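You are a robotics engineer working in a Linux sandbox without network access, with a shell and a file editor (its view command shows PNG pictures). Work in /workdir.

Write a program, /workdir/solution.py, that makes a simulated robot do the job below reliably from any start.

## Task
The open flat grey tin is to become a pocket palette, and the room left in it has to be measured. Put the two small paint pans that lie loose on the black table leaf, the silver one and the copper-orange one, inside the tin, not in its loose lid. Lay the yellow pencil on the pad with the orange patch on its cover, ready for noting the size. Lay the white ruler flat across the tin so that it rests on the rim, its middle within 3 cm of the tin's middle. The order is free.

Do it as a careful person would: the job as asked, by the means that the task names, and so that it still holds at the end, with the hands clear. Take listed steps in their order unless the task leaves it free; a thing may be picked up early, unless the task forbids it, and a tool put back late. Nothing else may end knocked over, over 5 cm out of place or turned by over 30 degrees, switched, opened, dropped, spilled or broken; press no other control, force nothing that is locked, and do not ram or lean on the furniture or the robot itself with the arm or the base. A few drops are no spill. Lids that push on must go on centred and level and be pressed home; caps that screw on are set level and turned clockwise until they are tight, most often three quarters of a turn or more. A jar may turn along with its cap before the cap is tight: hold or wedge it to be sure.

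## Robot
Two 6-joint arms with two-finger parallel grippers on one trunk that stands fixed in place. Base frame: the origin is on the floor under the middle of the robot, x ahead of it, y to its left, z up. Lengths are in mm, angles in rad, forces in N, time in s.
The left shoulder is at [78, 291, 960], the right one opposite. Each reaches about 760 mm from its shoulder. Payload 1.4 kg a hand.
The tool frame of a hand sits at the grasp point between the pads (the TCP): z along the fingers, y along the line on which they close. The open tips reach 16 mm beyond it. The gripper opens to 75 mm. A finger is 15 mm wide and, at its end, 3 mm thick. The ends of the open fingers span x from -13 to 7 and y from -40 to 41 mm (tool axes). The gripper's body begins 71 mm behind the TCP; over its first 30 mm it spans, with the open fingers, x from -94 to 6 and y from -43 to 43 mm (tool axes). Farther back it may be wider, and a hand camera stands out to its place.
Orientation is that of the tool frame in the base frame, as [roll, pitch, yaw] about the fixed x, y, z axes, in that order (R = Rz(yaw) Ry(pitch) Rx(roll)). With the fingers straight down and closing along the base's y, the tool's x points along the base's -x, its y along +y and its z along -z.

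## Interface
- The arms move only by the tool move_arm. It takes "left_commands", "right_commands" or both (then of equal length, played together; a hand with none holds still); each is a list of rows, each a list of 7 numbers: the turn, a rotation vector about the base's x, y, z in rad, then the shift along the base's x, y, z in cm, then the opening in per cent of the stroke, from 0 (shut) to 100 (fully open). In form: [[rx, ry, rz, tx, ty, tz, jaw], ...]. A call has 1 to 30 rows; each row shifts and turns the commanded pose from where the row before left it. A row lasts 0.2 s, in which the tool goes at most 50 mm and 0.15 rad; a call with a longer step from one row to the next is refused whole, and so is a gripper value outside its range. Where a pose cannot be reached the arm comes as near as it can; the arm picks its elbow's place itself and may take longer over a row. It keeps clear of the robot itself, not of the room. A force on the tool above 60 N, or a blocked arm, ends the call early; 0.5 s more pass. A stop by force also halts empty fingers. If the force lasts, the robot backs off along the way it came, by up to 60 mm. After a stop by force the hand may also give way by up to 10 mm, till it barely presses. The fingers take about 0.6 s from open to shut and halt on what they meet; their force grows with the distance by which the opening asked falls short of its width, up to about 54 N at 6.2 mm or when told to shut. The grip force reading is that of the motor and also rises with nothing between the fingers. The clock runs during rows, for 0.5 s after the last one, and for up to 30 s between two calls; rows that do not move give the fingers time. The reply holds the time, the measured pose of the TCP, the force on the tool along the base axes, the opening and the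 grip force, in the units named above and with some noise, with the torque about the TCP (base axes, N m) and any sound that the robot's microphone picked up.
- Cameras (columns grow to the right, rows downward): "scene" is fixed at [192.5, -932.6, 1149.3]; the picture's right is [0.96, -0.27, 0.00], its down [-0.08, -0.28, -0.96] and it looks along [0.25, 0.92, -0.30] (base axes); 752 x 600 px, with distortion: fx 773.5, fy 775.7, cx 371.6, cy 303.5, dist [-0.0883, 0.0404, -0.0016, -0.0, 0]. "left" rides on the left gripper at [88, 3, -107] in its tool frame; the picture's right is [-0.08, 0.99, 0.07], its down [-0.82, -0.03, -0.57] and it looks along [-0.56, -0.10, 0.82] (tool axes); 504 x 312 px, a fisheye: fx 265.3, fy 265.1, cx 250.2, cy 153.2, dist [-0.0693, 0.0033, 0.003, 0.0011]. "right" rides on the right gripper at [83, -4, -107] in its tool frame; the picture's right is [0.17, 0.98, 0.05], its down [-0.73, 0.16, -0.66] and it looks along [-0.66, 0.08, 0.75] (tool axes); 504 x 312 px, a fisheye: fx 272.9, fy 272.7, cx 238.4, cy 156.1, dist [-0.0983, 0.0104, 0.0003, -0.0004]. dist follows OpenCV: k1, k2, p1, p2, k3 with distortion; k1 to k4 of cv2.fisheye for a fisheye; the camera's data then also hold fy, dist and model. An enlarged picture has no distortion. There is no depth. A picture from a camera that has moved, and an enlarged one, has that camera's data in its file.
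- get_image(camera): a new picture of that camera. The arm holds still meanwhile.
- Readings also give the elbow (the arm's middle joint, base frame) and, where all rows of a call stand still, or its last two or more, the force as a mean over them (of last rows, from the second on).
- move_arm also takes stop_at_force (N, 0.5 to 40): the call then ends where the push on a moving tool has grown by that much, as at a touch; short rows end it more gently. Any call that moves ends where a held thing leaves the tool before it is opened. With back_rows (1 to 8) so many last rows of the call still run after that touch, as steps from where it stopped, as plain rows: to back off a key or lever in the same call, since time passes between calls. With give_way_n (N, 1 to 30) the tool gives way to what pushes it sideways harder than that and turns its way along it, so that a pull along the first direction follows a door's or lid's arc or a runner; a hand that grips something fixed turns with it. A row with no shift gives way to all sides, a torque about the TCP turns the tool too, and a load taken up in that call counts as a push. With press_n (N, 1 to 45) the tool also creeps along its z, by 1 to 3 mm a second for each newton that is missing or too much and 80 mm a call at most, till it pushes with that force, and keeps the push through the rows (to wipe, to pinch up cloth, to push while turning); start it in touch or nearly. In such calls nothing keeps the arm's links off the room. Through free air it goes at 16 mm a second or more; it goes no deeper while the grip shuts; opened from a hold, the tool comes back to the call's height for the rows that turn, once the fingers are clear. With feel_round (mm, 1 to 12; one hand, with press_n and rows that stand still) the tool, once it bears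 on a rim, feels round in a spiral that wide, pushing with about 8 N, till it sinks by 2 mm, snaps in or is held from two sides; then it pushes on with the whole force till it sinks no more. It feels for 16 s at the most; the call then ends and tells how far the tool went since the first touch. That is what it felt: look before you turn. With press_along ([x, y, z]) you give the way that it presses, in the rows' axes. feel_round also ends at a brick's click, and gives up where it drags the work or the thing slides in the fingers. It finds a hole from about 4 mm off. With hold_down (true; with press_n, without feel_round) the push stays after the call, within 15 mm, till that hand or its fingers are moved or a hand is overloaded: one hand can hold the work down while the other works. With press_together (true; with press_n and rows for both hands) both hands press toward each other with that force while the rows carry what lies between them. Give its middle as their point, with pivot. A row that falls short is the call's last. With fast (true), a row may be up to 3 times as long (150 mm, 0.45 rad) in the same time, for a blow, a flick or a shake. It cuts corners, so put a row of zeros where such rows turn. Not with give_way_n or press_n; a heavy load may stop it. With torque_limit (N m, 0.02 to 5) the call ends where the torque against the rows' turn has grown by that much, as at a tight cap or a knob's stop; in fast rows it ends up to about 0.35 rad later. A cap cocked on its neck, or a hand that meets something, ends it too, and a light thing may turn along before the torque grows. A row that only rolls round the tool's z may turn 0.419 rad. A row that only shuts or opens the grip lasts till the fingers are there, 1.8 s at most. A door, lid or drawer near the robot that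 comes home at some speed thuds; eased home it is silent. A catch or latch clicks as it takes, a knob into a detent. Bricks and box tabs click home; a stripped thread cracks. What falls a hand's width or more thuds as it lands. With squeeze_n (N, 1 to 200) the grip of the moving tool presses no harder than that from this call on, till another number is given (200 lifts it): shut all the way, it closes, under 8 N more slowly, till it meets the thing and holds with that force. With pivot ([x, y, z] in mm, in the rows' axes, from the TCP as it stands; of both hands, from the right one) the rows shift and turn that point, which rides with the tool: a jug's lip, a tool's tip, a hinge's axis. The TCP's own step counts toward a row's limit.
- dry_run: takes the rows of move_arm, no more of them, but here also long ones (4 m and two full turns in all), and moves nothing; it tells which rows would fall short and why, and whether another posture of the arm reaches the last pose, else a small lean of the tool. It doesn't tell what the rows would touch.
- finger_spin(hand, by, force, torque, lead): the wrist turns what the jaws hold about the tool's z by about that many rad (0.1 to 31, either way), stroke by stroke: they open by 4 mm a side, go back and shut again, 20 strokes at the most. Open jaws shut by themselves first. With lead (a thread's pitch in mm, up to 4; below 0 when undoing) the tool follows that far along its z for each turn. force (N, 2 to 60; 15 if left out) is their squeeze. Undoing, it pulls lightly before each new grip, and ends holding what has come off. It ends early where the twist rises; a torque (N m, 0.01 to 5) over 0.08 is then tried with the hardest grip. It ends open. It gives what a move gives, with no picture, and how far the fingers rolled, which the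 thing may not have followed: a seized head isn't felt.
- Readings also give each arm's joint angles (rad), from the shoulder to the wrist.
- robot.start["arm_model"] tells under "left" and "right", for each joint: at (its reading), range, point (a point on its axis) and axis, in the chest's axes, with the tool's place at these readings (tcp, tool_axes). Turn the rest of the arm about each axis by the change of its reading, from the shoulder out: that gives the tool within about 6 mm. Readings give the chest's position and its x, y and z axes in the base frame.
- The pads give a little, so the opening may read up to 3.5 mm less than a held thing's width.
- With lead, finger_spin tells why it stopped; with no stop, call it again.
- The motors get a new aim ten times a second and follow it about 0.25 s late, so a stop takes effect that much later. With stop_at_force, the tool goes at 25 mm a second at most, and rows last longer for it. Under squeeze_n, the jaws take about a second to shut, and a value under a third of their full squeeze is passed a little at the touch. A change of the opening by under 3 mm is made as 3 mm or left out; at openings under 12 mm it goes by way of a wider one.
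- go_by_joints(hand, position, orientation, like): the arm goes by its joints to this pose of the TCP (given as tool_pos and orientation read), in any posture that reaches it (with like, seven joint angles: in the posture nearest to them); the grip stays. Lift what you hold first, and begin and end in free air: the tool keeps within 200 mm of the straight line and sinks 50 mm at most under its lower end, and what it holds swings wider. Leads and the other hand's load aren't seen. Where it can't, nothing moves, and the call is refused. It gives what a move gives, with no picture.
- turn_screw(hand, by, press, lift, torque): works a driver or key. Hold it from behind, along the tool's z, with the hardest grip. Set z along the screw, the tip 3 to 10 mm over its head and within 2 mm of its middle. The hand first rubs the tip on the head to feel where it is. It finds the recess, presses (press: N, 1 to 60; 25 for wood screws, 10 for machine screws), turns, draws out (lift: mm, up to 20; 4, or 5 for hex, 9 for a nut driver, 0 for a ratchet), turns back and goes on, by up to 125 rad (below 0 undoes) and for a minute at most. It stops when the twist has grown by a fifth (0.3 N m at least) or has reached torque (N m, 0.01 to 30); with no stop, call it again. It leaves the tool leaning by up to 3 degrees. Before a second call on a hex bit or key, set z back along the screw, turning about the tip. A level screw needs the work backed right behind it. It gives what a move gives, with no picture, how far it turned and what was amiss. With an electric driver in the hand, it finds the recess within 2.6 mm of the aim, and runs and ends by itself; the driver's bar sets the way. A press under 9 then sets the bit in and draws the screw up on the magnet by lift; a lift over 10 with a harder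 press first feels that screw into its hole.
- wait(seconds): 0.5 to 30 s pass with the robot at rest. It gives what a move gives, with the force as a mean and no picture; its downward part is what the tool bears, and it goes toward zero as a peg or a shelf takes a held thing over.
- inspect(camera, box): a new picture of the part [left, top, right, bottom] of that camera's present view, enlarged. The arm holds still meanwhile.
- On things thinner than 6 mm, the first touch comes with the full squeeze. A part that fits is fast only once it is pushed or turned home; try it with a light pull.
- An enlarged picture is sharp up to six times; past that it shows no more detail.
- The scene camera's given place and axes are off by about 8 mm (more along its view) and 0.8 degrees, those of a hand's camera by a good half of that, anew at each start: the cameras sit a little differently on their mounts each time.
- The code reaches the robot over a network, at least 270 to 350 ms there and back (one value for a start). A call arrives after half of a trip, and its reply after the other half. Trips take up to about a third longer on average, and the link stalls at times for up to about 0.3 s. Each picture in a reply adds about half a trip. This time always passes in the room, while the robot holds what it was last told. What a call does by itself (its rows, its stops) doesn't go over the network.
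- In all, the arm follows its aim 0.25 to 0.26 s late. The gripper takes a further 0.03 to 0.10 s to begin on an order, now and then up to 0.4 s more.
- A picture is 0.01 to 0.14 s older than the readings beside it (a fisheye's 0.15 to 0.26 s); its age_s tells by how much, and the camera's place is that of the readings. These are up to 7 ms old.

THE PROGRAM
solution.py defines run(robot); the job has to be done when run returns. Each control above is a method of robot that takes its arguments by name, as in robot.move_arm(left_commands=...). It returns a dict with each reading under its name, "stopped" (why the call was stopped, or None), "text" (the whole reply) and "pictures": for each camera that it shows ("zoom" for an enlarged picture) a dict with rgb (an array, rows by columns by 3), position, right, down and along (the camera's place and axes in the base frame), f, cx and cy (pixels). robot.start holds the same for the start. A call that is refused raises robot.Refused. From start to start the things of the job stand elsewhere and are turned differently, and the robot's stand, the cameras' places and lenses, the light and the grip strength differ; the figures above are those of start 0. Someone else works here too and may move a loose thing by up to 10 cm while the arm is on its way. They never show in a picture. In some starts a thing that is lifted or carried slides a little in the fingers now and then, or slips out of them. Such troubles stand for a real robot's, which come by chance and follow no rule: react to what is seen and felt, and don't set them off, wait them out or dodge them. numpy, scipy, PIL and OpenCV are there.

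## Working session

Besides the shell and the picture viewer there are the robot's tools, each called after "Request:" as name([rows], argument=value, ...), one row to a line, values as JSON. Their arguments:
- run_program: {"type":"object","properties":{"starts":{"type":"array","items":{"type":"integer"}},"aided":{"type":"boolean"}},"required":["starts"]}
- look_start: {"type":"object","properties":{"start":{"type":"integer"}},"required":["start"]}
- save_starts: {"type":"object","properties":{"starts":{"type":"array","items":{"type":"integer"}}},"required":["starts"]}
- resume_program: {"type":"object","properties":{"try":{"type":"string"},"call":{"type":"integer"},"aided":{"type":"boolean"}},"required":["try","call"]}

Start 0 reads:
time_s: 0.0
left_tool_pos: [295.2, 155.4, 1023.5]
left_orientation: [-3.134, -0.001, 3.142]
left_wrist_force: [0.1, 0.2, -0.8]
left_ft_torque: [-0.01, -0.01, 0.0]
left_grip_width: 75.1
left_grip_force: 0.0
left_joint angles: [0.475, 0.173, 0.0, 1.464, 1.503, 1.564, 0.473]
left_elbow: [118.1, 270.0, 1220.2]
right_tool_pos: [255.7, -87.7, 1018.3]
right_orientation: [-3.136, -0.014, -3.138]
right_wrist_force: [0.5, -0.2, -1.3]
right_ft_torque: [-0.01, -0.02, 0.0]
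right_grip_width: 75.1
right_grip_force: 0.1
right_joint angles: [0.723, 0.208, 0.0, 1.445, 1.501, 1.566, 0.717]
right_elbow: [116.2, -251.1, 1218.1]
chest position: [-0.1, -0.1, 960.0]
chest axes: [[1.0, 0.0, 0.0], [0.0, 1.0, 0.0], [0.0, 0.0, 1.0]]
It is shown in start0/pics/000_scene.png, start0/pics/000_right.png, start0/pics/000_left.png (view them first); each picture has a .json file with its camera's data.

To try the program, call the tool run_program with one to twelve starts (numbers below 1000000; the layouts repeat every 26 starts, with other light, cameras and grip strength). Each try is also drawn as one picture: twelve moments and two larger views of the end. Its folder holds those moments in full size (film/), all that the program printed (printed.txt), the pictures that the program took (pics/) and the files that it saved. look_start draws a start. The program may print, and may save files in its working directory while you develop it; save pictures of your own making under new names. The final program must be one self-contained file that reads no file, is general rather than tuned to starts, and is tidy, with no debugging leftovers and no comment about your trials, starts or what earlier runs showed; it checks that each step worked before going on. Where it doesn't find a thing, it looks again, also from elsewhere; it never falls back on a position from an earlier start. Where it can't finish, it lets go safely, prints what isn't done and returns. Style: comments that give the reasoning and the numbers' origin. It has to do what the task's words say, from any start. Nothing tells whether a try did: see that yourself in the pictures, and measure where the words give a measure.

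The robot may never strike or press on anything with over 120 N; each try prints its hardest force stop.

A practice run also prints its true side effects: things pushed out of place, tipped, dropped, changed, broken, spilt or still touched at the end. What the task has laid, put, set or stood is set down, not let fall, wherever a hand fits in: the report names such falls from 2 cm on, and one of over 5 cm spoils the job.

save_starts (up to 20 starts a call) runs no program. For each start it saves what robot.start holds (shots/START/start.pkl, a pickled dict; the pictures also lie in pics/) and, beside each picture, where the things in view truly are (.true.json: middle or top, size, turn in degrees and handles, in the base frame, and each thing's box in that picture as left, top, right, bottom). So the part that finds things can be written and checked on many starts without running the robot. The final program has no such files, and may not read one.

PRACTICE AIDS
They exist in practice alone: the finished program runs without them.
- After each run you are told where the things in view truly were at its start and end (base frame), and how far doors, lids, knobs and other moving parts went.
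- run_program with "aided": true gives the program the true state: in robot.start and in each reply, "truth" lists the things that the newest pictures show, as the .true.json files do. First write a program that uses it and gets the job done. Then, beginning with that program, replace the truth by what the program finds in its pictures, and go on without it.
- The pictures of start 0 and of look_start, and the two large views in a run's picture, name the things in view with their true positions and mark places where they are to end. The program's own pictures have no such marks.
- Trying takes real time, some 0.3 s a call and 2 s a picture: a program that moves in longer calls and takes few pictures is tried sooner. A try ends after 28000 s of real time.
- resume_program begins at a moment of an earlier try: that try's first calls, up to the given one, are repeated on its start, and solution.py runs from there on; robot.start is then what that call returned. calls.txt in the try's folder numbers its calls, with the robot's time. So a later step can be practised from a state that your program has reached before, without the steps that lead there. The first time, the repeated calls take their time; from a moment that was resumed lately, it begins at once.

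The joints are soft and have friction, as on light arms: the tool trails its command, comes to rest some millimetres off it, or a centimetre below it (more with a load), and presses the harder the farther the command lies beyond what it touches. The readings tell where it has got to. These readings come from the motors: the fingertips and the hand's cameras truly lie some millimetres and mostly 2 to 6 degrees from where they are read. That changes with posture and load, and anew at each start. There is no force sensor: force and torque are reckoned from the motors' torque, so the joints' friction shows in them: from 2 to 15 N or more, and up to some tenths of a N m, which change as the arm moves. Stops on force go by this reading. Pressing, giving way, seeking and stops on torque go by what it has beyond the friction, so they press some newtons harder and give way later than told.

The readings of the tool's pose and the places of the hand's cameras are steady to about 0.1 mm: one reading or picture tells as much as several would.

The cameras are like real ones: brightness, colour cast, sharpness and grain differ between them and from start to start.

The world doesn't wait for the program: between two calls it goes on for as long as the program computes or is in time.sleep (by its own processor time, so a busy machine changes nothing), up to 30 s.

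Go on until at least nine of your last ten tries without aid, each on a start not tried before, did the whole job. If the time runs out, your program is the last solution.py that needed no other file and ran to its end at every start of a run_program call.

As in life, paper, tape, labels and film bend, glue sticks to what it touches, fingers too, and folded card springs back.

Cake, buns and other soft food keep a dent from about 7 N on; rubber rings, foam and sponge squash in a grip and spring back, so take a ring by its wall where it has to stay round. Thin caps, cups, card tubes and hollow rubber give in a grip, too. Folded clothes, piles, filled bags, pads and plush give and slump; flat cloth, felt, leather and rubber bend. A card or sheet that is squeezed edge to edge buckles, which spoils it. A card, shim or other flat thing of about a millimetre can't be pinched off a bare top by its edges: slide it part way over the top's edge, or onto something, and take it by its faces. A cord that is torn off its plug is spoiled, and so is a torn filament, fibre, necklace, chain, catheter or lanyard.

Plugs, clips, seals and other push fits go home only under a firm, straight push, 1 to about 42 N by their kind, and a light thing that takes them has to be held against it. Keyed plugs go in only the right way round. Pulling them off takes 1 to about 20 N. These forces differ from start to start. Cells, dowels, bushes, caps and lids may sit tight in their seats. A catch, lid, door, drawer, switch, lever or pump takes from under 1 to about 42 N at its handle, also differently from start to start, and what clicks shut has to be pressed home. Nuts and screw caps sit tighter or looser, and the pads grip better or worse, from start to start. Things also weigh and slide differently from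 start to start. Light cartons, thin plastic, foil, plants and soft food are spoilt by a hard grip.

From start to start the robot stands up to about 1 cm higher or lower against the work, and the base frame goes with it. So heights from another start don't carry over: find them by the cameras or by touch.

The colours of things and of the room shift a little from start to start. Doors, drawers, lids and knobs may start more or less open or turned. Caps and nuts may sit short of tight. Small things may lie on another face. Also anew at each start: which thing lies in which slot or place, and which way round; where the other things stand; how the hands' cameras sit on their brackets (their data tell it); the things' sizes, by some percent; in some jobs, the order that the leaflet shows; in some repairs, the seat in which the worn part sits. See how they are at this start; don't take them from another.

```bash
cd /workdir; ls -laR . | head -50; cat start0/pics/*.json; nproc; free -g
```

```text
.:
total 16
drwxr-xr-x  4 agent agent 4096 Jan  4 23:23 .
drwxr-xr-x 22 root  root  4096 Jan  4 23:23 ..
drwxr-xr-x  2 agent agent 4096 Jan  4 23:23 pics
drwxr-xr-x  3 agent agent 4096 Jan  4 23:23 start0

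./pics:
total 8
drwxr-xr-x 2 agent agent 4096 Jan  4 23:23 .
drwxr-xr-x 4 agent agent 4096 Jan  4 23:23 ..

./start0:
total 12
drwxr-xr-x 3 agent agent 4096 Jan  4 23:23 .
drwxr-xr-x 4 agent agent 4096 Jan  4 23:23 ..
drwxr-xr-x 2 agent agent 4096 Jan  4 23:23 pics

./start0/pics:
total 976
drwxr-xr-x 2 agent agent   4096 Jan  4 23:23 .
drwxr-xr-x 3 agent agent   4096 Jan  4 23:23 ..
-rw-r--r-- 1 agent agent    271 Jan  1  1970 000_left.json
-rw-r--r-- 1 agent agent 253759 Jan  1  1970 000_left.png
-rw-r--r-- 1 agent agent    272 Jan  1  1970 000_right.json
-rw-r--r-- 1 agent agent 219497 Jan  1  1970 000_right.png
-rw-r--r-- 1 agent agent    274 Jan  1  1970 000_scene.json
-rw-r--r-- 1 agent agent 501603 Jan  1  1970 000_scene.png
{"position": [207.2, 159.0, 1130.0], "right": [0.0838, 0.9938, -0.0732], "down": [0.8236, -0.0278, 0.5665], "along": [0.5609, -0.1077, -0.8208], "f": 265.3, "cx": 250.2, "cy": 153.2, "fy": 265.1, "dist": [-0.0693, 0.0033, 0.003, 0.0011], "model": "fisheye", "age_s": 0.2}{"position": [173.9, -91.4, 1126.2], "right": [-0.172, 0.9838, -0.0507], "down": [0.7389, 0.1628, 0.6539], "along": [0.6516, 0.075, -0.7548], "f": 272.9, "cx": 238.4, "cy": 156.1, "fy": 272.7, "dist": [-0.0983, 0.0104, 0.0003, -0.0004], "model": "fisheye", "age_s": 0.196}{"position": [192.5, -932.6, 1149.3], "right": [0.9641, -0.2655, 0.0], "down": [-0.0785, -0.2849, -0.9554], "along": [0.2537, 0.9211, -0.2955], "f": 773.5, "cx": 371.6, "cy": 303.5, "fy": 775.7, "dist": [-0.0883, 0.0404, -0.0016, -0.0, 0], "model": "radial", "age_s": 0.048}2
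               total        used        free      shared  buff/cache   available
Mem:               3           0           3           0           0           3
Swap:              0           0           0
```

View /workdir/start0/pics/000_scene.png

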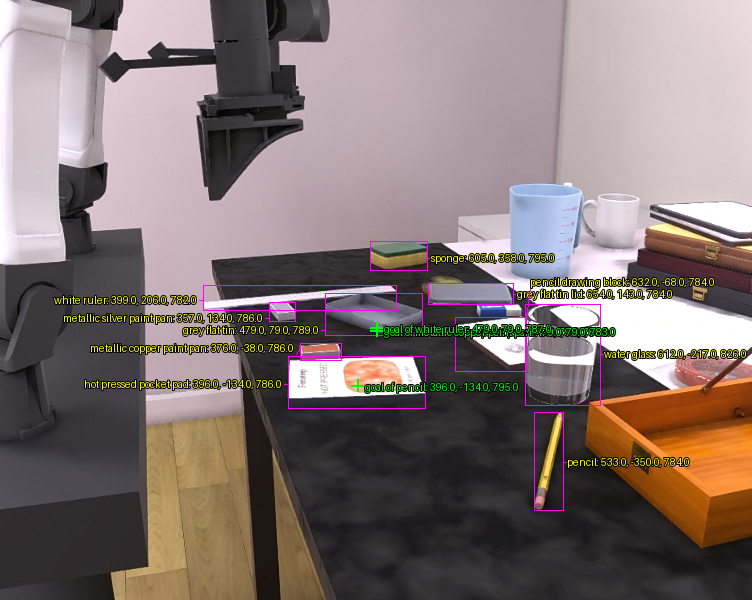

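View /workdir/start0/pics/000_left.png

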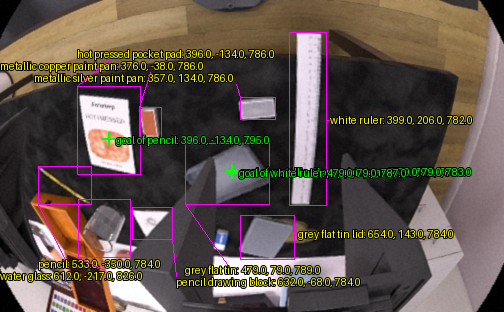

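View /workdir/start0/pics/000_right.png

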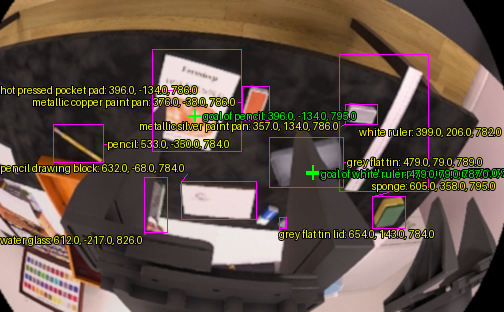

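Request:
save_starts(starts=[0,1,2,3,4,5,6,7,8,9,10,11,12,13,14,15,16,17,18,19])

```text
shots/0: start.pkl, pics/000_scene.true.json, pics/000_right.true.json, pics/000_left.true.json
shots/1: start.pkl, pics/000_scene.true.json, pics/000_right.true.json, pics/000_left.true.json
shots/2: start.pkl, pics/000_scene.true.json, pics/000_right.true.json, pics/000_left.true.json
shots/3: start.pkl, pics/000_scene.true.json, pics/000_right.true.json, pics/000_left.true.json
shots/4: start.pkl, pics/000_scene.true.json, pics/000_right.true.json, pics/000_left.true.json
shots/5: start.pkl, pics/000_scene.true.json, pics/000_right.true.json, pics/000_left.true.json
shots/6: start.pkl, pics/000_scene.true.json, pics/000_right.true.json, pics/000_left.true.json
shots/7: start.pkl, pics/000_scene.true.json, pics/000_right.true.json, pics/000_left.true.json
shots/8: start.pkl, pics/000_scene.true.json, pics/000_right.true.json, pics/000_left.true.json
shots/9: start.pkl, pics/000_scene.true.json, pics/000_right.true.json, pics/000_left.true.json
shots/10: start.pkl, pics/000_scene.true.json, pics/000_right.true.json, pics/000_left.true.json
shots/11: start.pkl, pics/000_scene.true.json, pics/000_right.true.json, pics/000_left.true.json
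shots/12: start.pkl, pics/000_scene.true.json, pics/000_right.true.json, pics/000_left.true.json
shots/13: start.pkl, pics/000_scene.true.json, pics/000_right.true.json, pics/000_left.true.json
shots/14: start.pkl, pics/000_scene.true.json, pics/000_right.true.json, pics/000_left.true.json
shots/15: start.pkl, pics/000_scene.true.json, pics/000_right.true.json, pics/000_left.true.json
shots/16: start.pkl, pics/000_scene.true.json, pics/000_right.true.json, pics/000_left.true.json
shots/17: start.pkl, pics/000_scene.true.json, pics/000_right.true.json, pics/000_left.true.json
shots/18: start.pkl, pics/000_scene.true.json, pics/000_right.true.json, pics/000_left.true.json
shots/19: start.pkl, pics/000_scene.true.json, pics/000_right.true.json, pics/000_left.true.json
```

Request:
save_starts(starts=[20,21,22,23,24,25,26,27,28,29,30,31,32,33,34,35,36,37,38,39])

```text
shots/20: start.pkl, pics/000_scene.true.json, pics/000_right.true.json, pics/000_left.true.json
shots/21: start.pkl, pics/000_scene.true.json, pics/000_right.true.json, pics/000_left.true.json
shots/22: start.pkl, pics/000_scene.true.json, pics/000_right.true.json, pics/000_left.true.json
shots/23: start.pkl, pics/000_scene.true.json, pics/000_right.true.json, pics/000_left.true.json
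shots/24: start.pkl, pics/000_scene.true.json, pics/000_right.true.json, pics/000_left.true.json
shots/25: start.pkl, pics/000_scene.true.json, pics/000_right.true.json, pics/000_left.true.json
shots/26: start.pkl, pics/000_scene.true.json, pics/000_right.true.json, pics/000_left.true.json
shots/27: start.pkl, pics/000_scene.true.json, pics/000_right.true.json, pics/000_left.true.json
shots/28: start.pkl, pics/000_scene.true.json, pics/000_right.true.json, pics/000_left.true.json
shots/29: start.pkl, pics/000_scene.true.json, pics/000_right.true.json, pics/000_left.true.json
shots/30: start.pkl, pics/000_scene.true.json, pics/000_right.true.json, pics/000_left.true.json
shots/31: start.pkl, pics/000_scene.true.json, pics/000_right.true.json, pics/000_left.true.json
shots/32: start.pkl, pics/000_scene.true.json, pics/000_right.true.json, pics/000_left.true.json
shots/33: start.pkl, pics/000_scene.true.json, pics/000_right.true.json, pics/000_left.true.json
shots/34: start.pkl, pics/000_scene.true.json, pics/000_right.true.json, pics/000_left.true.json
shots/35: start.pkl, pics/000_scene.true.json, pics/000_right.true.json, pics/000_left.true.json
shots/36: start.pkl, pics/000_scene.true.json, pics/000_right.true.json, pics/000_left.true.json
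shots/37: start.pkl, pics/000_scene.true.json, pics/000_right.true.json, pics/000_left.true.json
shots/38: start.pkl, pics/000_scene.true.json, pics/000_right.true.json, pics/000_left.true.json
shots/39: start.pkl, pics/000_scene.true.json, pics/000_right.true.json, pics/000_left.true.json
```

```bash
cd /workdir; ls -R shots/0; cat shots/0/pics/000_scene.true.json; python3 -c "
import pickle
d=pickle.load(open('shots/0/start.pkl','rb'))
for k,v in d.items():
    if k=='pictures':
        for c,p in v.items():
            print(c,{a:(b if a!='rgb' else b.shape) for a,b in p.items()})
    else: print(k,repr(v))
"; python3 -V; pip list 2>/dev/null
```

```text
shots/0:
pics
start.pkl

shots/0/pics:
000_left.json
000_left.png
000_left.true.json
000_right.json
000_right.png
000_right.true.json
000_scene.json
000_scene.png
000_scene.true.json
{"time_s": 0.0, "things": [{"name": "metallic silver paint pan", "centre": [357.0, 134.0, 786.0], "size": [26.0, 48.0, 12.0], "yaw": -174.0, "tilt": 0, "foot_top_z": [780.0, 792.0], "box": [269, 302, 295, 321]}, {"name": "grey flat tin", "top": [479.0, 79.0, 783.0], "size": [74.0, 117.0], "yaw": 29.0}, {"name": "metallic copper paint pan", "centre": [376.0, -38.0, 786.0], "size": [26.0, 48.0, 12.0], "yaw": 85.0, "tilt": 0, "foot_top_z": [780.0, 792.0], "box": [300, 343, 341, 360]}, {"name": "pencil", "centre": [533.0, -350.0, 784.0], "size": [182.0, 8.0, 8.0], "yaw": 56.0, "tilt": 0, "foot_top_z": [780.0, 788.0], "box": [534, 412, 563, 510]}, {"name": "hot pressed pocket pad", "centre": [396.0, -134.0, 786.0], "corners": [[479.0, -96.0, 780.0], [333.0, -68.0, 780.0], [313.0, -172.0, 780.0], [459.0, -200.0, 780.0]], "top_z": 792.0, "box": [288, 356, 425, 408]}, {"name": "white ruler", "centre": [399.0, 206.0, 782.0], "size": [300.0, 32.0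, 3.0], "yaw": 1.0, "tilt": 0, "foot_top_z": [780.0, 783.0], "box": [203, 285, 396, 310]}, {"name": "grey flat tin", "centre": [479.0, 79.0, 789.0], "size": [80.0, 123.0, 17.0], "yaw": 29.0, "tilt": 0, "foot_top_z": [780.0, 797.0], "box": [325, 293, 422, 335]}, {"name": "grey flat tin lid", "centre": [654.0, 143.0, 784.0], "size": [84.0, 127.0, 8.0], "yaw": -109.0, "tilt": 0, "foot_top_z": [780.0, 788.0], "box": [428, 283, 513, 304]}, {"name": "sponge", "centre": [605.0, 358.0, 795.0], "corners": [[653.0, 341.0, 795.0], [640.0, 394.0, 807.0], [558.0, 374.0, 783.0], [571.0, 321.0, 807.0]], "top_z": 810.0, "box": [370, 241, 427, 270]}, {"name": "water glass", "centre": [612.0, -217.0, 826.0], "size": [80.0, 78.0, 92.0], "yaw": -101.0, "tilt": 0, "foot_top_z": [780.0, 872.0], "box": [525, 304, 600, 405]}, {"name": "pencil drawing block", "centre": [632.0, -68.0, 784.0], "size": [148.0, 105.0, 8.0], "yaw": -85.0, "tilt": 0, "foot_top_z": [780.0, 788.0], "box": [455, 317, 526, 371]}]}stopped None
text 'time_s: 0.0\nleft_tool_pos: [295.2, 155.4, 1023.5]\nleft_orientation: [-3.134, -0.001, 3.142]\nleft_wrist_force: [0.1, 0.2, -0.8]\nleft_ft_torque: [-0.01, -0.01, 0.0]\nleft_grip_width: 75.1\nleft_grip_force: 0.0\nleft_joint angles: [0.475, 0.173, 0.0, 1.464, 1.503, 1.564, 0.473]\nleft_elbow: [118.1, 270.0, 1220.2]\nright_tool_pos: [255.7, -87.7, 1018.3]\nright_orientation: [-3.136, -0.014, -3.138]\nright_wrist_force: [0.5, -0.2, -1.3]\nright_ft_torque: [-0.01, -0.02, 0.0]\nright_grip_width: 75.1\nright_grip_force: 0.1\nright_joint angles: [0.723, 0.208, 0.0, 1.445, 1.501, 1.566, 0.717]\nright_elbow: [116.2, -251.1, 1218.1]\nchest position: [-0.1, -0.1, 960.0]\nchest axes: [[1.0, 0.0, 0.0], [0.0, 1.0, 0.0], [0.0, 0.0, 1.0]]'
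time_s 0.0
left_tool_pos [295.2, 155.4, 1023.5]
left_orientation [-3.134, -0.001, 3.142]
left_wrist_force [0.1, 0.2, -0.8]
left_ft_torque [-0.01, -0.01, 0.0]
left_grip_width 75.1
left_grip_force 0.0
left_joint angles [0.475, 0.173, 0.0, 1.464, 1.503, 1.564, 0.473]
left_elbow [118.1, 270.0, 1220.2]
right_tool_pos [255.7, -87.7, 1018.3]
right_orientation [-3.136, -0.014, -3.138]
right_wrist_force [0.5, -0.2, -1.3]
right_ft_torque [-0.01, -0.02, 0.0]
right_grip_width 75.1
right_grip_force 0.1
right_joint angles [0.723, 0.208, 0.0, 1.445, 1.501, 1.566, 0.717]
right_elbow [116.2, -251.1, 1218.1]
chest position [-0.1, -0.1, 960.0]
chest axes [[1.0, 0.0, 0.0], [0.0, 1.0, 0.0], [0.0, 0.0, 1.0]]
scene {'position': array([ 192.5, -932.6, 1149.3]), 'right': array([ 0.9641, -0.2655,  0.    ]), 'down': array([-0.0785, -0.2849, -0.9554]), 'along': array([ 0.2537,  0.9211, -0.2955]), 'f': 773.5, 'cx': 371.6, 'cy': 303.5, 'fy': 775.7, 'dist': array([-0.0883,  0.0404, -0.0016, -0.    ,  0.    ]), 'model': 'radial', 'age_s': 0.048, 'rgb': (600, 752, 3)}
right {'position': array([ 173.9,  -91.4, 1126.2]), 'right': array([-0.172 ,  0.9838, -0.0507]), 'down': array([0.7389, 0.1628, 0.6539]), 'along': array([ 0.6516,  0.075 , -0.7548]), 'f': 272.9, 'cx': 238.4, 'cy': 156.1, 'fy': 272.7, 'dist': array([-0.0983,  0.0104,  0.0003, -0.0004]), 'model': 'fisheye', 'age_s': 0.196, 'rgb': (312, 504, 3)}
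left {'position': array([ 207.2,  159. , 1130. ]), 'right': array([ 0.0838,  0.9938, -0.0732]), 'down': array([ 0.8236, -0.0278,  0.5665]), 'along': array([ 0.5609, -0.1077, -0.8208]), 'f': 265.3, 'cx': 250.2, 'cy': 153.2, 'fy': 265.1, 'dist': array([-0.0693,  0.0033,  0.003 ,  0.0011]), 'model': 'fisheye', 'age_s': 0.2, 'rgb': (312, 504, 3)}
arm_model {'left': {'at': [0.47421, 0.17314, 0.0, 1.46381, 1.50203, 1.56364, 0.47351], 'range': [[-2.58309, 3.01942], [-1.53589, 2.05949], [0.0, 0.0], [0.03491, 3.05433], [-1.53589, 1.53589], [0.03491, 3.10669], [-2.05949, 2.05949]], 'point': [[60.0, 300.0, -40.9], [77.8, 290.8, 0.0], [77.8, 290.8, 0.0], [118.2, 270.1, 260.1], [339.3, 156.6, 303.7], [374.6, 138.5, 229.8], [339.4, 156.3, 194.4]], 'axis': [[0.0, 0.0, -1.0], [0.4566, 0.8897, 0.0], [0.0, 0.0, 0.0], [0.4566, 0.8897, 0.0], [0.4566, 0.8897, 0.0], [0.8897, -0.4566, 0.0026], [0.001, 0.0076, 1.0]], 'slides': [False, False, False, False, False, False, False], 'tcp': [295.3, 155.3, 63.5], 'tool_axes': [[-1.0, 0.0007, 0.001], [0.0007, 1.0, -0.0076], [-0.001, -0.0076, -1.0]]}, 'right': {'at': [0.72204, 0.20752, 0.0, 1.44548, 1.50186, 1.56504, 0.71785], 'range': [[-2.58309, 3.01942], [-1.53589, 2.05949], [0.0, 0.0], [0.03491, 3.05433], [-1.53589, 1.53589], [0.03491, 3.10669], [-2.05949, 2.05949]], 'point': [[60.0, -300.0, -40.9], [75.0, -286.8, 0.0], [75.0, -286.8, 0.0], [115.8, -250.8, 258.3], [302.8, -86.2, 298.0], [331.7, -60.8, 223.5], [301.6, -87.0, 188.7]], 'axis': [[0.0, 0.0, 1.0], [-0.6609, 0.7505, 0.0], [0.0, 0.0, 0.0], [-0.6609, 0.7505, 0.0], [-0.6609, 0.7505, 0.0], [-0.7504, -0.6608, 0.0133], [-0.0137, -0.0044, -0.9999]], 'slides': [False, False, False, False, False, False, False], 'tcp': [255.8, -87.8, 58.3], 'tool_axes': [[-0.9999, -0.0041, 0.0138], [-0.0042, 1.0, -0.0044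], [-0.0137, -0.0044, -0.9999]]}}
Python 3.13.15
```

```bash
cd /workdir; mkdir -p tmp; python3 -c "
import numpy,scipy,cv2,PIL;print(numpy.__version__,scipy.__version__,cv2.__version__,PIL.__version__)
import importlib
for m in ['torch','sklearn','matplotlib','skimage','jax','numba','mujoco']:
    try: importlib.import_module(m);print(m,'ok')
    except Exception as e: print(m,'no')
"; which gcc g++ cc; cat > tmp/sum.py <<'E'
import json,pickle,sys
for s in range(40):
    T={}
    for c in ['scene','left','right']:
        for t in json.load(open(f'shots/{s}/pics/000_{c}.true.json'))['things']:
            if 'centre' in t: T.setdefault(t['name'],[t,''])[1]+=c[0]
    d=pickle.load(open(f'shots/{s}/start.pkl','rb'))
    print('==',s,d['left_tool_pos'],d['right_tool_pos'],d['pictures']['scene']['position'])
    for n,(t,v) in sorted(T.items()):
        if s<3 or any(k in n for k in ['pan','ruler','pocket']) or n in('pencil','grey flat tin'):
            print('  ',n[:26].ljust(26),[int(x) for x in t['centre']],t.get('size'),t.get('yaw'),t.get('tilt'),v)
    print('   others',[n for n in T if not(any(k in n for k in ['pan','ruler','pocket']) or n in('pencil','grey flat tin'))])
E
python3 tmp/sum.py
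```

```text
2.3.5 1.16.1 4.12.0 12.3.0
torch no
sklearn no
matplotlib no
skimage no
jax no
numba no
mujoco ok
== 0 [295.2, 155.4, 1023.5] [255.7, -87.7, 1018.3] [ 192.5 -932.6 1149.3]
   grey flat tin              [479, 79, 789] [80.0, 123.0, 17.0] 29.0 0 slr
   grey flat tin lid          [654, 143, 784] [84.0, 127.0, 8.0] -109.0 0 slr
   hot pressed pocket pad     [396, -134, 786] None None None slr
   metallic copper paint pan  [376, -38, 786] [26.0, 48.0, 12.0] 85.0 0 slr
   metallic silver paint pan  [357, 134, 786] [26.0, 48.0, 12.0] -174.0 0 slr
   pencil                     [533, -350, 784] [182.0, 8.0, 8.0] 56.0 0 slr
   pencil drawing block       [632, -68, 784] [148.0, 105.0, 8.0] -85.0 0 slr
   sponge                     [605, 358, 795] None None None slr
   water glass                [612, -217, 826] [80.0, 78.0, 92.0] -101.0 0 slr
   white ruler                [399, 206, 782] [300.0, 32.0, 3.0] 1.0 0 slr
   others ['grey flat tin lid', 'sponge', 'water glass', 'pencil drawing block']
== 1 [323.9, 221.3, 1003.5] [266.6, -59.3, 958.6] [1248.2 -113.  1173.8]
   grey flat tin              [559, 205, 794] [80.0, 123.0, 17.0] -72.0 0 slr
   hot pressed pocket pad     [570, -127, 791] None None None slr
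   metallic copper paint pan  [453, 173, 791] [26.0, 48.0, 12.0] -142.0 0 slr
   metallic silver paint pan  [498, 36, 791] [26.0, 48.0, 12.0] 166.0 0 slr
   pencil                     [530, -295, 789] [167.0, 7.0, 7.0] -31.0 0 slr
   white ruler                [511, 285, 787] [300.0, 32.0, 3.0] 9.0 0 slr
   others []
== 2 [370.8, 260.2, 954.9] [317.7, -101.9, 955.2] [1368.3 -316.4 1172. ]
   grey flat tin              [638, 136, 790] [80.0, 123.0, 17.0] -89.0 0 slr
   hot pressed pocket pad     [649, -48, 787] None None None slr
   metallic copper paint pan  [554, 280, 787] [26.0, 48.0, 12.0] -38.0 0 slr
   metallic silver paint pan  [520, -4, 787] [26.0, 48.0, 12.0] -126.0 0 slr
   pencil                     [678, -210, 785] [169.0, 8.0, 8.0] 31.0 0 slr
   white ruler                [768, 333, 783] [300.0, 32.0, 3.0] -2.0 0 slr
   others []
== 3 [303.0, 141.1, 989.2] [313.2, -116.2, 958.3] [1146.5 -537.2 1236.9]
   grey flat tin              [649, 19, 793] [80.0, 123.0, 17.0] -4.0 0 slr
   hot pressed pocket pad     [677, -129, 791] None None None slr
   metallic copper paint pan  [530, 131, 791] [26.0, 48.0, 12.0] 3.0 0 slr
   metallic silver paint pan  [562, -42, 791] [26.0, 48.0, 12.0] -7.0 0 slr
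   pencil                     [669, -302, 788] [162.0, 7.0, 7.0] 70.0 0 slr
   white ruler                [563, 228, 786] [300.0, 32.0, 3.0] 6.0 0 slr
   others []
== 4 [272.5, 26.9, 981.9] [327.2, -219.8, 944.3] [1079.6  177.6 1186.9]
   grey flat tin              [488, 13, 780] [80.0, 123.0, 17.0] -98.0 0 slr
   hot pressed pocket pad     [507, -228, 777] None None None slr
   metallic copper paint pan  [395, -82, 777] [26.0, 48.0, 12.0] -107.0 0 slr
   metallic silver paint pan  [344, -194, 777] [26.0, 48.0, 12.0] 124.0 0 slr
   pencil                     [419, -424, 775] [164.0, 7.0, 7.0] -75.0 0 slr
   white ruler                [465, 147, 773] [300.0, 32.0, 3.0] 1.0 0 slr
   others ['water glass', 'pencil drawing block']
== 5 [333.3, 212.0, 950.0] [261.5, -74.0, 995.4] [1167.7  378.8 1232.2]
   grey flat tin              [513, 168, 785] [80.0, 123.0, 17.0] -146.0 0 slr
   hot pressed pocket pad     [408, -84, 783] None None None slr
   metallic copper paint pan  [378, 203, 783] [26.0, 48.0, 12.0] -23.0 0 slr
   metallic silver paint pan  [395, 55, 783] [26.0, 48.0, 12.0] 167.0 0 slr
   pencil                     [391, -320, 781] [177.0, 8.0, 8.0] -69.0 0 slr
   white ruler                [489, 404, 778] [300.0, 32.0, 3.0] -15.0 0 slr
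   others ['grey flat tin lid', 'eraser', 'water glass', 'sponge', 'pencil drawing block']
== 6 [357.7, 172.0, 956.0] [305.6, -127.0, 955.5] [1013.5  643.2 1231.3]
   grey flat tin              [648, 38, 791] [80.0, 123.0, 17.0] -78.0 0 slr
   hot pressed pocket pad     [519, -156, 788] None None None slr
   metallic copper paint pan  [515, 150, 788] [26.0, 48.0, 12.0] -34.0 0 slr
   metallic silver paint pan  [515, 10, 788] [26.0, 48.0, 12.0] 61.0 0 slr
   pencil                     [584, -313, 786] [171.0, 8.0, 8.0] -18.0 0 slr
   white ruler                [678, 303, 784] [300.0, 32.0, 3.0] -14.0 0 slr
   others []
== 7 [358.8, 165.6, 945.1] [340.8, -199.9, 944.3] [1172.4   83.4 1239.5]
   grey flat tin              [473, 72, 779] [80.0, 123.0, 17.0] -97.0 0 slr
   hot pressed pocket pad     [420, -212, 777] None None None slr
   metallic copper paint pan  [298, 41, 777] [26.0, 48.0, 12.0] 175.0 0 slr
   metallic silver paint pan  [313, -123, 777] [26.0, 48.0, 12.0] 79.0 0 slr
   pencil                     [383, -315, 775] [185.0, 8.0, 8.0] 4.0 0 slr
   white ruler                [536, 256, 772] [300.0, 32.0, 3.0] 6.0 0 slr
   others ['water glass', 'sponge', 'pencil drawing block', 'grey flat tin lid', 'eraser', 'lid stay', 'wooden sketch box']
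== 8 [359.7, 165.5, 947.8] [299.5, -147.1, 970.6] [1143.  -904.2 1366.9]
   grey flat tin              [505, -5, 782] [80.0, 123.0, 17.0] -97.0 0 slr
   hot pressed pocket pad     [457, -177, 779] None None None slr
   metallic copper paint pan  [368, -44, 779] [26.0, 48.0, 12.0] 18.0 0 slr
   metallic silver paint pan  [465, 113, 779] [26.0, 48.0, 12.0] -71.0 0 slr
   pencil                     [384, -298, 777] [168.0, 7.0, 8.0] -177.0 0 slr
   white ruler                [602, 195, 775] [300.0, 32.0, 3.0] -12.0 0 slr
   others ['eraser', 'pencil drawing block', 'grey flat tin lid', 'sponge', 'water glass']
== 9 [323.5, 228.4, 952.0] [319.5, -92.3, 952.5] [ 184.2  878.3 1065.5]
   grey flat tin              [579, 177, 787] [80.0, 123.0, 17.0] 12.0 0 slr
   hot pressed pocket pad     [523, -62, 785] None None None slr
   metallic copper paint pan  [430, 255, 785] [26.0, 48.0, 12.0] -130.0 0 slr
   metallic silver paint pan  [373, -5, 785] [26.0, 48.0, 12.0] 42.0 0 slr
   pencil                     [527, -263, 782] [170.0, 8.0, 8.0] -148.0 0 slr
   white ruler                [593, 368, 780] [300.0, 32.0, 3.0] -12.0 0 slr
   others ['sponge', 'grey flat tin lid', 'pencil drawing block']
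== 10 [342.6, 198.3, 959.2] [258.2, -85.6, 1005.2] [ 387.4 -859.6 1094.3]
   grey flat tin              [640, 160, 793] [80.0, 123.0, 17.0] 124.0 0 slr
   hot pressed pocket pad     [639, -86, 790] None None None slr
   metallic copper paint pan  [592, 14, 790] [26.0, 48.0, 12.0] 23.0 0 slr
   metallic silver paint pan  [483, 118, 790] [26.0, 48.0, 12.0] -168.0 0 slr
   pencil                     [670, -260, 788] [165.0, 7.0, 7.0] 132.0 0 slr
   white ruler                [661, 289, 786] [300.0, 32.0, 3.0] 11.0 0 slr
   others []
== 11 [250.7, 101.9, 1018.0] [303.6, -136.9, 982.0] [1052.6  549.7 1174.4]
   grey flat tin              [490, 41, 787] [80.0, 123.0, 17.0] -74.0 0 slr
   hot pressed pocket pad     [543, -95, 784] None None None slr
   metallic copper paint pan  [376, -16, 784] [26.0, 48.0, 12.0] -164.0 0 slr
   metallic silver paint pan  [386, -158, 784] [26.0, 48.0, 12.0] 29.0 0 slr
   pencil                     [513, -304, 782] [177.0, 8.0, 8.0] -56.0 0 slr
   white ruler                [638, 227, 780] [300.0, 32.0, 3.0] 9.0 0 slr
   others ['pencil drawing block']
== 12 [290.5, 166.0, 1009.5] [326.0, -71.3, 951.4] [1154.6  199.1 1291.6]
   grey flat tin              [487, 107, 786] [80.0, 123.0, 17.0] 106.0 0 slr
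   hot pressed pocket pad     [389, -98, 784] None None None slr
   metallic copper paint pan  [334, 291, 784] [26.0, 48.0, 12.0] 0.0 0 slr
   metallic silver paint pan  [375, 45, 784] [26.0, 48.0, 12.0] 168.0 0 slr
   pencil                     [526, -238, 782] [179.0, 8.0, 8.0] -114.0 0 slr
   white ruler                [417, 399, 779] [300.0, 32.0, 3.0] 8.0 0 slr
   others ['water glass', 'pencil drawing block']
== 13 [282.2, 182.4, 1009.8] [269.3, -51.7, 995.2] [ 124.6  817.4 1190.8]
   grey flat tin              [548, 187, 784] [80.0, 123.0, 17.0] 69.0 0 slr
   hot pressed pocket pad     [512, -40, 782] None None None slr
   metallic copper paint pan  [441, 225, 782] [26.0, 48.0, 12.0] -56.0 0 slr
   metallic silver paint pan  [391, 89, 782] [26.0, 48.0, 12.0] -104.0 0 slr
   pencil                     [369, -192, 779] [160.0, 7.0, 7.0] 72.0 0 slr
   white ruler                [488, 376, 777] [300.0, 32.0, 3.0] 9.0 0 slr
   others ['water glass']
== 14 [253.9, 473.8, 959.4] [304.5, -134.6, 987.3] [1327.7 -489.  1171.9]
   grey flat tin              [663, 82, 796] [80.0, 123.0, 17.0] 4.0 0 slr
   hot pressed pocket pad     [580, -115, 793] None None None slr
   metallic copper paint pan  [514, 37, 793] [26.0, 48.0, 12.0] 91.0 0 slr
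   metallic silver paint pan  [501, 162, 793] [26.0, 48.0, 12.0] -41.0 0 slr
   pencil                     [588, -311, 791] [172.0, 8.0, 8.0] 120.0 0 slr
   white ruler                [706, 244, 789] [300.0, 32.0, 3.0] 6.0 0 slr
   others []
== 15 [308.6, 129.3, 988.5] [359.6, -162.9, 945.4] [1299.8 -277.1 1144.2]
   grey flat tin              [503, 3, 780] [80.0, 123.0, 17.0] 154.0 0 slr
   hot pressed pocket pad     [475, -145, 777] None None None slr
   metallic copper paint pan  [411, 178, 777] [26.0, 48.0, 12.0] 23.0 0 slr
   metallic silver paint pan  [368, 58, 777] [26.0, 48.0, 12.0] 37.0 0 slr
   pencil                     [540, -388, 775] [162.0, 7.0, 7.0] 66.0 0 slr
   white ruler                [586, 253, 773] [300.0, 32.0, 3.0] 7.0 0 slr
   others ['water glass', 'pencil drawing block', 'grey flat tin lid']
== 16 [318.3, 94.5, 947.9] [352.1, -176.3, 946.9] [1300.9 -601.2 1393.9]
   grey flat tin              [449, 10, 782] [80.0, 123.0, 17.0] -45.0 0 slr
   hot pressed pocket pad     [344, -184, 779] None None None slr
   metallic copper paint pan  [322, -34, 779] [26.0, 48.0, 12.0] 149.0 0 slr
   metallic silver paint pan  [353, 88, 779] [26.0, 48.0, 12.0] 119.0 0 slr
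   pencil                     [332, -389, 777] [168.0, 7.0, 7.0] -111.0 0 slr
   white ruler                [404, 216, 775] [300.0, 32.0, 3.0] 15.0 0 slr
   others ['pencil drawing block', 'water glass', 'eraser', 'grey flat tin lid', 'sponge', 'lid stay', 'wooden sketch box']
== 17 [304.5, 133.7, 961.8] [265.1, -75.8, 1010.4] [1203.1    2.7 1208.8]
   grey flat tin              [502, 60, 797] [80.0, 123.0, 17.0] 85.0 0 slr
   hot pressed pocket pad     [483, -97, 794] None None None slr
   metallic copper paint pan  [452, 165, 794] [26.0, 48.0, 12.0] 148.0 0 slr
   metallic silver paint pan  [391, 59, 794] [26.0, 48.0, 12.0] -145.0 0 slr
   pencil                     [438, -298, 792] [169.0, 8.0, 8.0] 111.0 0 slr
   white ruler                [446, 371, 790] [300.0, 32.0, 3.0] -4.0 0 slr
   others ['grey flat tin lid', 'pencil drawing block']
== 18 [305.2, 136.8, 968.1] [307.8, -128.2, 977.2] [1199.2   14.2 1151.7]
   grey flat tin              [484, 58, 779] [80.0, 123.0, 17.0] -168.0 0 slr
   hot pressed pocket pad     [473, -151, 777] None None None slr
   metallic copper paint pan  [369, 67, 777] [26.0, 48.0, 12.0] -21.0 0 slr
   metallic silver paint pan  [353, -21, 777] [26.0, 48.0, 12.0] 124.0 0 slr
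   pencil                     [406, -386, 774] [159.0, 7.0, 7.0] 164.0 0 slr
   white ruler                [498, 221, 772] [300.0, 32.0, 3.0] -3.0 0 slr
   others ['water glass', 'pencil drawing block', 'grey flat tin lid']
== 19 [284.1, 176.6, 1020.2] [267.7, -56.0, 973.4] [1172.8   -4.4 1278.3]
   grey flat tin              [459, 100, 781] [80.0, 123.0, 17.0] -117.0 0 slr
   hot pressed pocket pad     [494, -156, 779] None None None slr
   metallic copper paint pan  [326, 221, 779] [26.0, 48.0, 12.0] 133.0 0 slr
   metallic silver paint pan  [324, 67, 779] [26.0, 48.0, 12.0] -170.0 0 slr
   pencil                     [495, -322, 777] [177.0, 8.0, 8.0] 1.0 0 slr
   white ruler                [437, 375, 774] [300.0, 32.0, 3.0] 20.0 0 slr
   others ['pencil drawing block', 'grey flat tin lid']
== 20 [308.3, 119.0, 947.9] [289.2, -165.5, 1008.6] [1033.4  490.4 1079.8]
   grey flat tin              [461, 36, 781] [80.0, 123.0, 17.0] 73.0 0 slr
   hot pressed pocket pad     [441, -187, 779] None None None slr
   metallic copper paint pan  [332, -37, 779] [26.0, 48.0, 12.0] -74.0 0 slr
   metallic silver paint pan  [328, -135, 779] [26.0, 48.0, 12.0] -140.0 0 slr
   pencil                     [431, -354, 777] [163.0, 7.0, 7.0] -36.0 0 slr
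   white ruler                [521, 255, 774] [300.0, 32.0, 3.0] -5.0 0 slr
   others ['eraser', 'grey flat tin lid', 'pencil drawing block', 'water glass']
== 21 [368.8, 206.7, 956.3] [275.9, -443.2, 1003.7] [1359.6  -56.8 1310.1]
   grey flat tin              [664, 210, 792] [80.0, 123.0, 17.0] -61.0 0 slr
   hot pressed pocket pad     [650, -66, 789] None None None slr
   metallic copper paint pan  [575, 62, 789] [26.0, 48.0, 12.0] -27.0 0 slr
   metallic silver paint pan  [527, -71, 789] [26.0, 48.0, 12.0] 54.0 0 slr
   pencil                     [644, -334, 787] [162.0, 7.0, 7.0] -149.0 0 slr
   white ruler                [595, 381, 785] [300.0, 32.0, 3.0] 0.0 0 slr
   others []
== 22 [327.4, 220.7, 961.9] [317.0, -104.7, 962.2] [1223.4  227.3 1282.2]
   grey flat tin              [522, 144, 797] [80.0, 123.0, 17.0] 7.0 0 slr
   hot pressed pocket pad     [493, -187, 795] None None None slr
   metallic copper paint pan  [403, 220, 795] [26.0, 48.0, 12.0] -91.0 0 slr
   metallic silver paint pan  [396, 3, 795] [26.0, 48.0, 12.0] -60.0 0 slr
   pencil                     [517, -395, 793] [172.0, 8.0, 8.0] 0.0 0 slr
   white ruler                [564, 339, 790] [300.0, 32.0, 3.0] -11.0 0 slr
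   others ['grey flat tin lid', 'pencil drawing block', 'sponge', 'water glass', 'eraser']
== 23 [327.1, 218.4, 946.2] [321.8, -86.2, 947.3] [ 852.  -572.4 1174.1]
   grey flat tin              [493, 119, 781] [80.0, 123.0, 17.0] -72.0 0 slr
   hot pressed pocket pad     [400, -170, 779] None None None slr
   metallic copper paint pan  [424, -5, 779] [26.0, 48.0, 12.0] -145.0 0 slr
   metallic silver paint pan  [344, -25, 779] [26.0, 48.0, 12.0] -155.0 0 slr
   pencil                     [521, -143, 777] [165.0, 7.0, 7.0] -112.0 0 slr
   white ruler                [426, 346, 774] [300.0, 32.0, 3.0] 3.0 0 slr
   others ['water glass', 'eraser', 'pencil drawing block', 'grey flat tin lid', 'sponge']
== 24 [311.5, 113.3, 944.8] [296.7, -151.1, 968.6] [ 810.7  754.6 1076.3]
   grey flat tin              [500, 47, 780] [80.0, 123.0, 17.0] 145.0 0 slr
   hot pressed pocket pad     [485, -94, 777] None None None slr
   metallic copper paint pan  [369, 172, 777] [26.0, 48.0, 12.0] -140.0 0 slr
   metallic silver paint pan  [364, -82, 777] [26.0, 48.0, 12.0] -133.0 0 slr
   pencil                     [449, -352, 775] [182.0, 8.0, 8.0] 42.0 0 slr
   white ruler                [635, 258, 773] [300.0, 32.0, 3.0] 3.0 0 slr
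   others ['eraser', 'pencil drawing block', 'grey flat tin lid', 'water glass']
== 25 [307.7, 127.5, 979.1] [303.3, -138.8, 987.3] [  59.4 -900.9 1103.2]
   grey flat tin              [452, 17, 788] [80.0, 123.0, 17.0] 72.0 0 slr
   hot pressed pocket pad     [509, -159, 786] None None None slr
   metallic copper paint pan  [491, 148, 786] [26.0, 48.0, 12.0] -100.0 0 slr
   metallic silver paint pan  [394, -83, 786] [26.0, 48.0, 12.0] 145.0 0 slr
   pencil                     [430, -412, 784] [181.0, 8.0, 8.0] -85.0 0 slr
   white ruler                [638, 223, 781] [300.0, 32.0, 3.0] 11.0 0 slr
   others ['pencil drawing block', 'eraser']
== 26 [307.5, 127.3, 953.7] [358.7, -160.2, 953.4] [ 140.9 -928.  1121.1]
   grey flat tin              [479, 79, 789] [80.0, 123.0, 17.0] 29.0 0 slr
   hot pressed pocket pad     [396, -134, 786] None None None slr
   metallic copper paint pan  [376, -38, 786] [26.0, 48.0, 12.0] 85.0 0 slr
   metallic silver paint pan  [357, 134, 786] [26.0, 48.0, 12.0] -174.0 0 slr
   pencil                     [533, -350, 784] [182.0, 8.0, 8.0] 56.0 0 slr
   white ruler                [399, 206, 782] [300.0, 32.0, 3.0] 1.0 0 slr
   others ['water glass', 'pencil drawing block', 'grey flat tin lid', 'eraser', 'sponge', 'lid stay']
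== 27 [373.6, 243.6, 959.8] [267.9, -48.3, 959.5] [1269.8  -60.8 1105. ]
   grey flat tin              [559, 205, 794] [80.0, 123.0, 17.0] -72.0 0 slr
   hot pressed pocket pad     [570, -127, 791] None None None slr
   metallic copper paint pan  [453, 173, 791] [26.0, 48.0, 12.0] -142.0 0 slr
   metallic silver paint pan  [498, 36, 791] [26.0, 48.0, 12.0] 166.0 0 slr
   pencil                     [530, -295, 789] [167.0, 7.0, 7.0] -31.0 0 slr
   white ruler                [511, 285, 787] [300.0, 32.0, 3.0] 9.0 0 slr
   others ['eraser', 'grey flat tin lid']
== 28 [300.7, 144.3, 987.8] [262.9, -68.8, 1014.0] [1242.6 -497.9 1197.9]
   grey flat tin              [638, 136, 790] [80.0, 123.0, 17.0] -89.0 0 slr
   hot pressed pocket pad     [649, -48, 787] None None None slr
   metallic copper paint pan  [554, 280, 787] [26.0, 48.0, 12.0] -38.0 0 slr
   metallic silver paint pan  [520, -4, 787] [26.0, 48.0, 12.0] -126.0 0 slr
   pencil                     [678, -210, 785] [169.0, 8.0, 8.0] 31.0 0 slr
   white ruler                [768, 333, 783] [300.0, 32.0, 3.0] -2.0 0 slr
   others []
== 29 [299.1, 147.2, 982.0] [314.6, -106.9, 957.6] [ 850.   647.2 1184.7]
   grey flat tin              [649, 19, 793] [80.0, 123.0, 17.0] -4.0 0 slr
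   hot pressed pocket pad     [677, -129, 791] None None None slr
   metallic copper paint pan  [530, 131, 791] [26.0, 48.0, 12.0] 3.0 0 slr
   metallic silver paint pan  [562, -42, 791] [26.0, 48.0, 12.0] -7.0 0 slr
   pencil                     [669, -302, 788] [162.0, 7.0, 7.0] 70.0 0 slr
   white ruler                [563, 228, 786] [300.0, 32.0, 3.0] 6.0 0 slr
   others []
== 30 [325.7, 71.4, 945.7] [313.0, -239.2, 992.0] [ 793.7 -850.2 1117.2]
   grey flat tin              [488, 13, 780] [80.0, 123.0, 17.0] -98.0 0 slr
   hot pressed pocket pad     [507, -228, 777] None None None slr
   metallic copper paint pan  [395, -82, 777] [26.0, 48.0, 12.0] -107.0 0 slr
   metallic silver paint pan  [344, -194, 777] [26.0, 48.0, 12.0] 124.0 0 slr
   pencil                     [419, -424, 775] [164.0, 7.0, 7.0] -75.0 0 slr
   white ruler                [465, 147, 773] [300.0, 32.0, 3.0] 1.0 0 slr
   others ['grey flat tin lid', 'water glass', 'pencil drawing block', 'sponge']
== 31 [358.9, 227.8, 950.6] [266.6, -71.3, 1008.6] [1187.8  388.3 1158.5]
   grey flat tin              [513, 168, 785] [80.0, 123.0, 17.0] -146.0 0 slr
   hot pressed pocket pad     [408, -84, 783] None None None slr
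   metallic copper paint pan  [378, 203, 783] [26.0, 48.0, 12.0] -23.0 0 slr
   metallic silver paint pan  [395, 55, 783] [26.0, 48.0, 12.0] 167.0 0 slr
   pencil                     [391, -320, 781] [177.0, 8.0, 8.0] -70.0 0 slr
   white ruler                [489, 403, 778] [300.0, 32.0, 3.0] -15.0 0 slr
   others ['grey flat tin lid', 'eraser', 'sponge', 'water glass', 'pencil drawing block']
== 32 [300.3, 146.1, 984.1] [306.4, -124.4, 955.8] [1228.  -443.  1152.5]
   grey flat tin              [648, 38, 791] [80.0, 123.0, 17.0] -78.0 0 slr
   hot pressed pocket pad     [519, -156, 788] None None None slr
   metallic copper paint pan  [515, 150, 788] [26.0, 48.0, 12.0] -34.0 0 slr
   metallic silver paint pan  [515, 10, 788] [26.0, 48.0, 12.0] 61.0 0 slr
   pencil                     [584, -313, 786] [171.0, 8.0, 8.0] -18.0 0 slr
   white ruler                [678, 303, 784] [300.0, 32.0, 3.0] -14.0 0 slr
   others []
== 33 [256.6, 89.6, 1011.6] [362.4, -157.6, 944.9] [1132.   234.6 1254.3]
   grey flat tin              [473, 72, 779] [80.0, 123.0, 17.0] -97.0 0 slr
   hot pressed pocket pad     [420, -212, 777] None None None slr
   metallic copper paint pan  [298, 41, 777] [26.0, 48.0, 12.0] 175.0 0 slr
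   metallic silver paint pan  [313, -123, 777] [26.0, 48.0, 12.0] 79.0 0 slr
   pencil                     [383, -315, 775] [185.0, 8.0, 8.0] 4.0 0 slr
   white ruler                [536, 256, 772] [300.0, 32.0, 3.0] 6.0 0 slr
   others ['pencil drawing block', 'water glass', 'eraser', 'grey flat tin lid', 'wooden sketch box']
== 34 [271.8, 449.2, 972.5] [309.6, -122.2, 946.9] [1304.9 -145.9 1192.6]
   grey flat tin              [505, -5, 782] [80.0, 123.0, 17.0] -97.0 0 slr
   hot pressed pocket pad     [457, -177, 779] None None None slr
   metallic copper paint pan  [368, -44, 779] [26.0, 48.0, 12.0] 18.0 0 slr
   metallic silver paint pan  [465, 113, 779] [26.0, 48.0, 12.0] -71.0 0 slr
   pencil                     [384, -298, 777] [168.0, 7.0, 8.0] -177.0 0 slr
   white ruler                [602, 195, 775] [300.0, 32.0, 3.0] -12.0 0 slr
   others ['pencil drawing block', 'eraser', 'water glass']
== 35 [321.1, 230.0, 1011.8] [364.2, -466.1, 952.1] [  13.7  758.5 1173.9]
   grey flat tin              [579, 177, 787] [80.0, 123.0, 17.0] 12.0 0 slr
   hot pressed pocket pad     [523, -62, 785] None None None slr
   metallic copper paint pan  [430, 255, 785] [26.0, 48.0, 12.0] -130.0 0 slr
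   metallic silver paint pan  [373, -5, 785] [26.0, 48.0, 12.0] 42.0 0 slr
   pencil                     [527, -263, 782] [170.0, 8.0, 8.0] -148.0 0 slr
   white ruler                [593, 368, 780] [300.0, 32.0, 3.0] -12.0 0 slr
   others ['watercolour painting block', 'sponge', 'wooden sketch box']
== 36 [359.4, 232.5, 986.0] [325.6, -78.7, 958.1] [1310.2 -914.6 1260.4]
   grey flat tin              [640, 160, 793] [80.0, 123.0, 17.0] 124.0 0 slr
   hot pressed pocket pad     [639, -86, 790] None None None slr
   metallic copper paint pan  [592, 15, 790] [26.0, 48.0, 12.0] 23.0 0 slr
   metallic silver paint pan  [483, 119, 790] [26.0, 48.0, 12.0] -168.0 0 slr
   pencil                     [670, -260, 788] [165.0, 7.0, 7.0] 132.0 0 slr
   white ruler                [661, 289, 786] [300.0, 32.0, 3.0] 11.0 0 slr
   others []
== 37 [356.9, 164.1, 951.7] [349.7, -179.8, 951.7] [1244.4 -354.7 1220.4]
   grey flat tin              [490, 41, 787] [80.0, 123.0, 17.0] -74.0 0 slr
   hot pressed pocket pad     [543, -95, 784] None None None slr
   metallic copper paint pan  [376, -16, 784] [26.0, 48.0, 12.0] -164.0 0 slr
   metallic silver paint pan  [386, -158, 784] [26.0, 48.0, 12.0] 29.0 0 slr
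   pencil                     [513, -304, 782] [177.0, 8.0, 8.0] -56.0 0 slr
   white ruler                [638, 227, 780] [300.0, 32.0, 3.0] 9.0 0 slr
   others ['pencil drawing block', 'eraser', 'grey flat tin lid', 'water glass']
== 38 [314.9, 238.2, 950.7] [268.2, -46.2, 1003.4] [ 237.6 -765.8 1268.2]
   grey flat tin              [487, 107, 786] [80.0, 123.0, 17.0] 106.0 0 slr
   hot pressed pocket pad     [389, -98, 784] None None None slr
   metallic copper paint pan  [334, 291, 784] [26.0, 48.0, 12.0] 0.0 0 slr
   metallic silver paint pan  [375, 45, 784] [26.0, 48.0, 12.0] 168.0 0 slr
   pencil                     [526, -238, 782] [179.0, 8.0, 8.0] -114.0 0 slr
   white ruler                [417, 399, 779] [300.0, 32.0, 3.0] 8.0 0 slr
   others ['grey flat tin lid', 'sponge', 'water glass', 'pencil drawing block']
== 39 [325.8, 287.1, 983.8] [270.2, -31.4, 950.5] [1192.8  -37.8 1163.2]
   grey flat tin              [548, 187, 784] [80.0, 123.0, 17.0] 69.0 0 slr
   hot pressed pocket pad     [512, -40, 782] None None None slr
   metallic copper paint pan  [441, 225, 782] [26.0, 48.0, 12.0] -56.0 0 slr
   metallic silver paint pan  [391, 89, 782] [26.0, 48.0, 12.0] -104.0 0 slr
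   pencil                     [369, -192, 779] [160.0, 7.0, 7.0] 72.0 0 slr
   white ruler                [488, 376, 777] [300.0, 32.0, 3.0] 9.0 0 slr
   others ['water glass', 'pencil drawing block', 'grey flat tin lid']which: no gcc in (/usr/local/sbin:/usr/local/bin:/usr/sbin:/usr/bin:/sbin:/bin)
which: no g++ in (/usr/local/sbin:/usr/local/bin:/usr/sbin:/usr/bin:/sbin:/bin)
which: no cc in (/usr/local/sbin:/usr/local/bin:/usr/sbin:/usr/bin:/sbin:/bin)
```

```bash
cd /workdir; cat > tmp/mont.py <<'E'
import cv2,numpy as np,sys
def mont(files,out,cols,scale=1):
    ims=[cv2.imread(f) if isinstance(f,str) else f for f in files]
    ims=[cv2.resize(i,None,fx=scale,fy=scale,interpolation=cv2.INTER_AREA if scale<1 else cv2.INTER_CUBIC) for i in ims]
    h=max(i.shape[0] for i in ims);w=max(i.shape[1] for i in ims)
    rows=(len(ims)+cols-1)//cols
    M=np.zeros((rows*h,cols*w,3),np.uint8)
    for k,i in enumerate(ims): M[k//cols*h:k//cols*h+i.shape[0],k%cols*w:k%cols*w+i.shape[1]]=i
    cv2.imwrite(out,M)
if __name__=='__main__':
    for a in range(0,26,6):
        mont([f'shots/{s}/pics/000_scene.png' for s in range(a,a+6)],f'tmp/scene{a}.png',3,0.85)
E
python3 tmp/mont.py
```

```text
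(no output)
```

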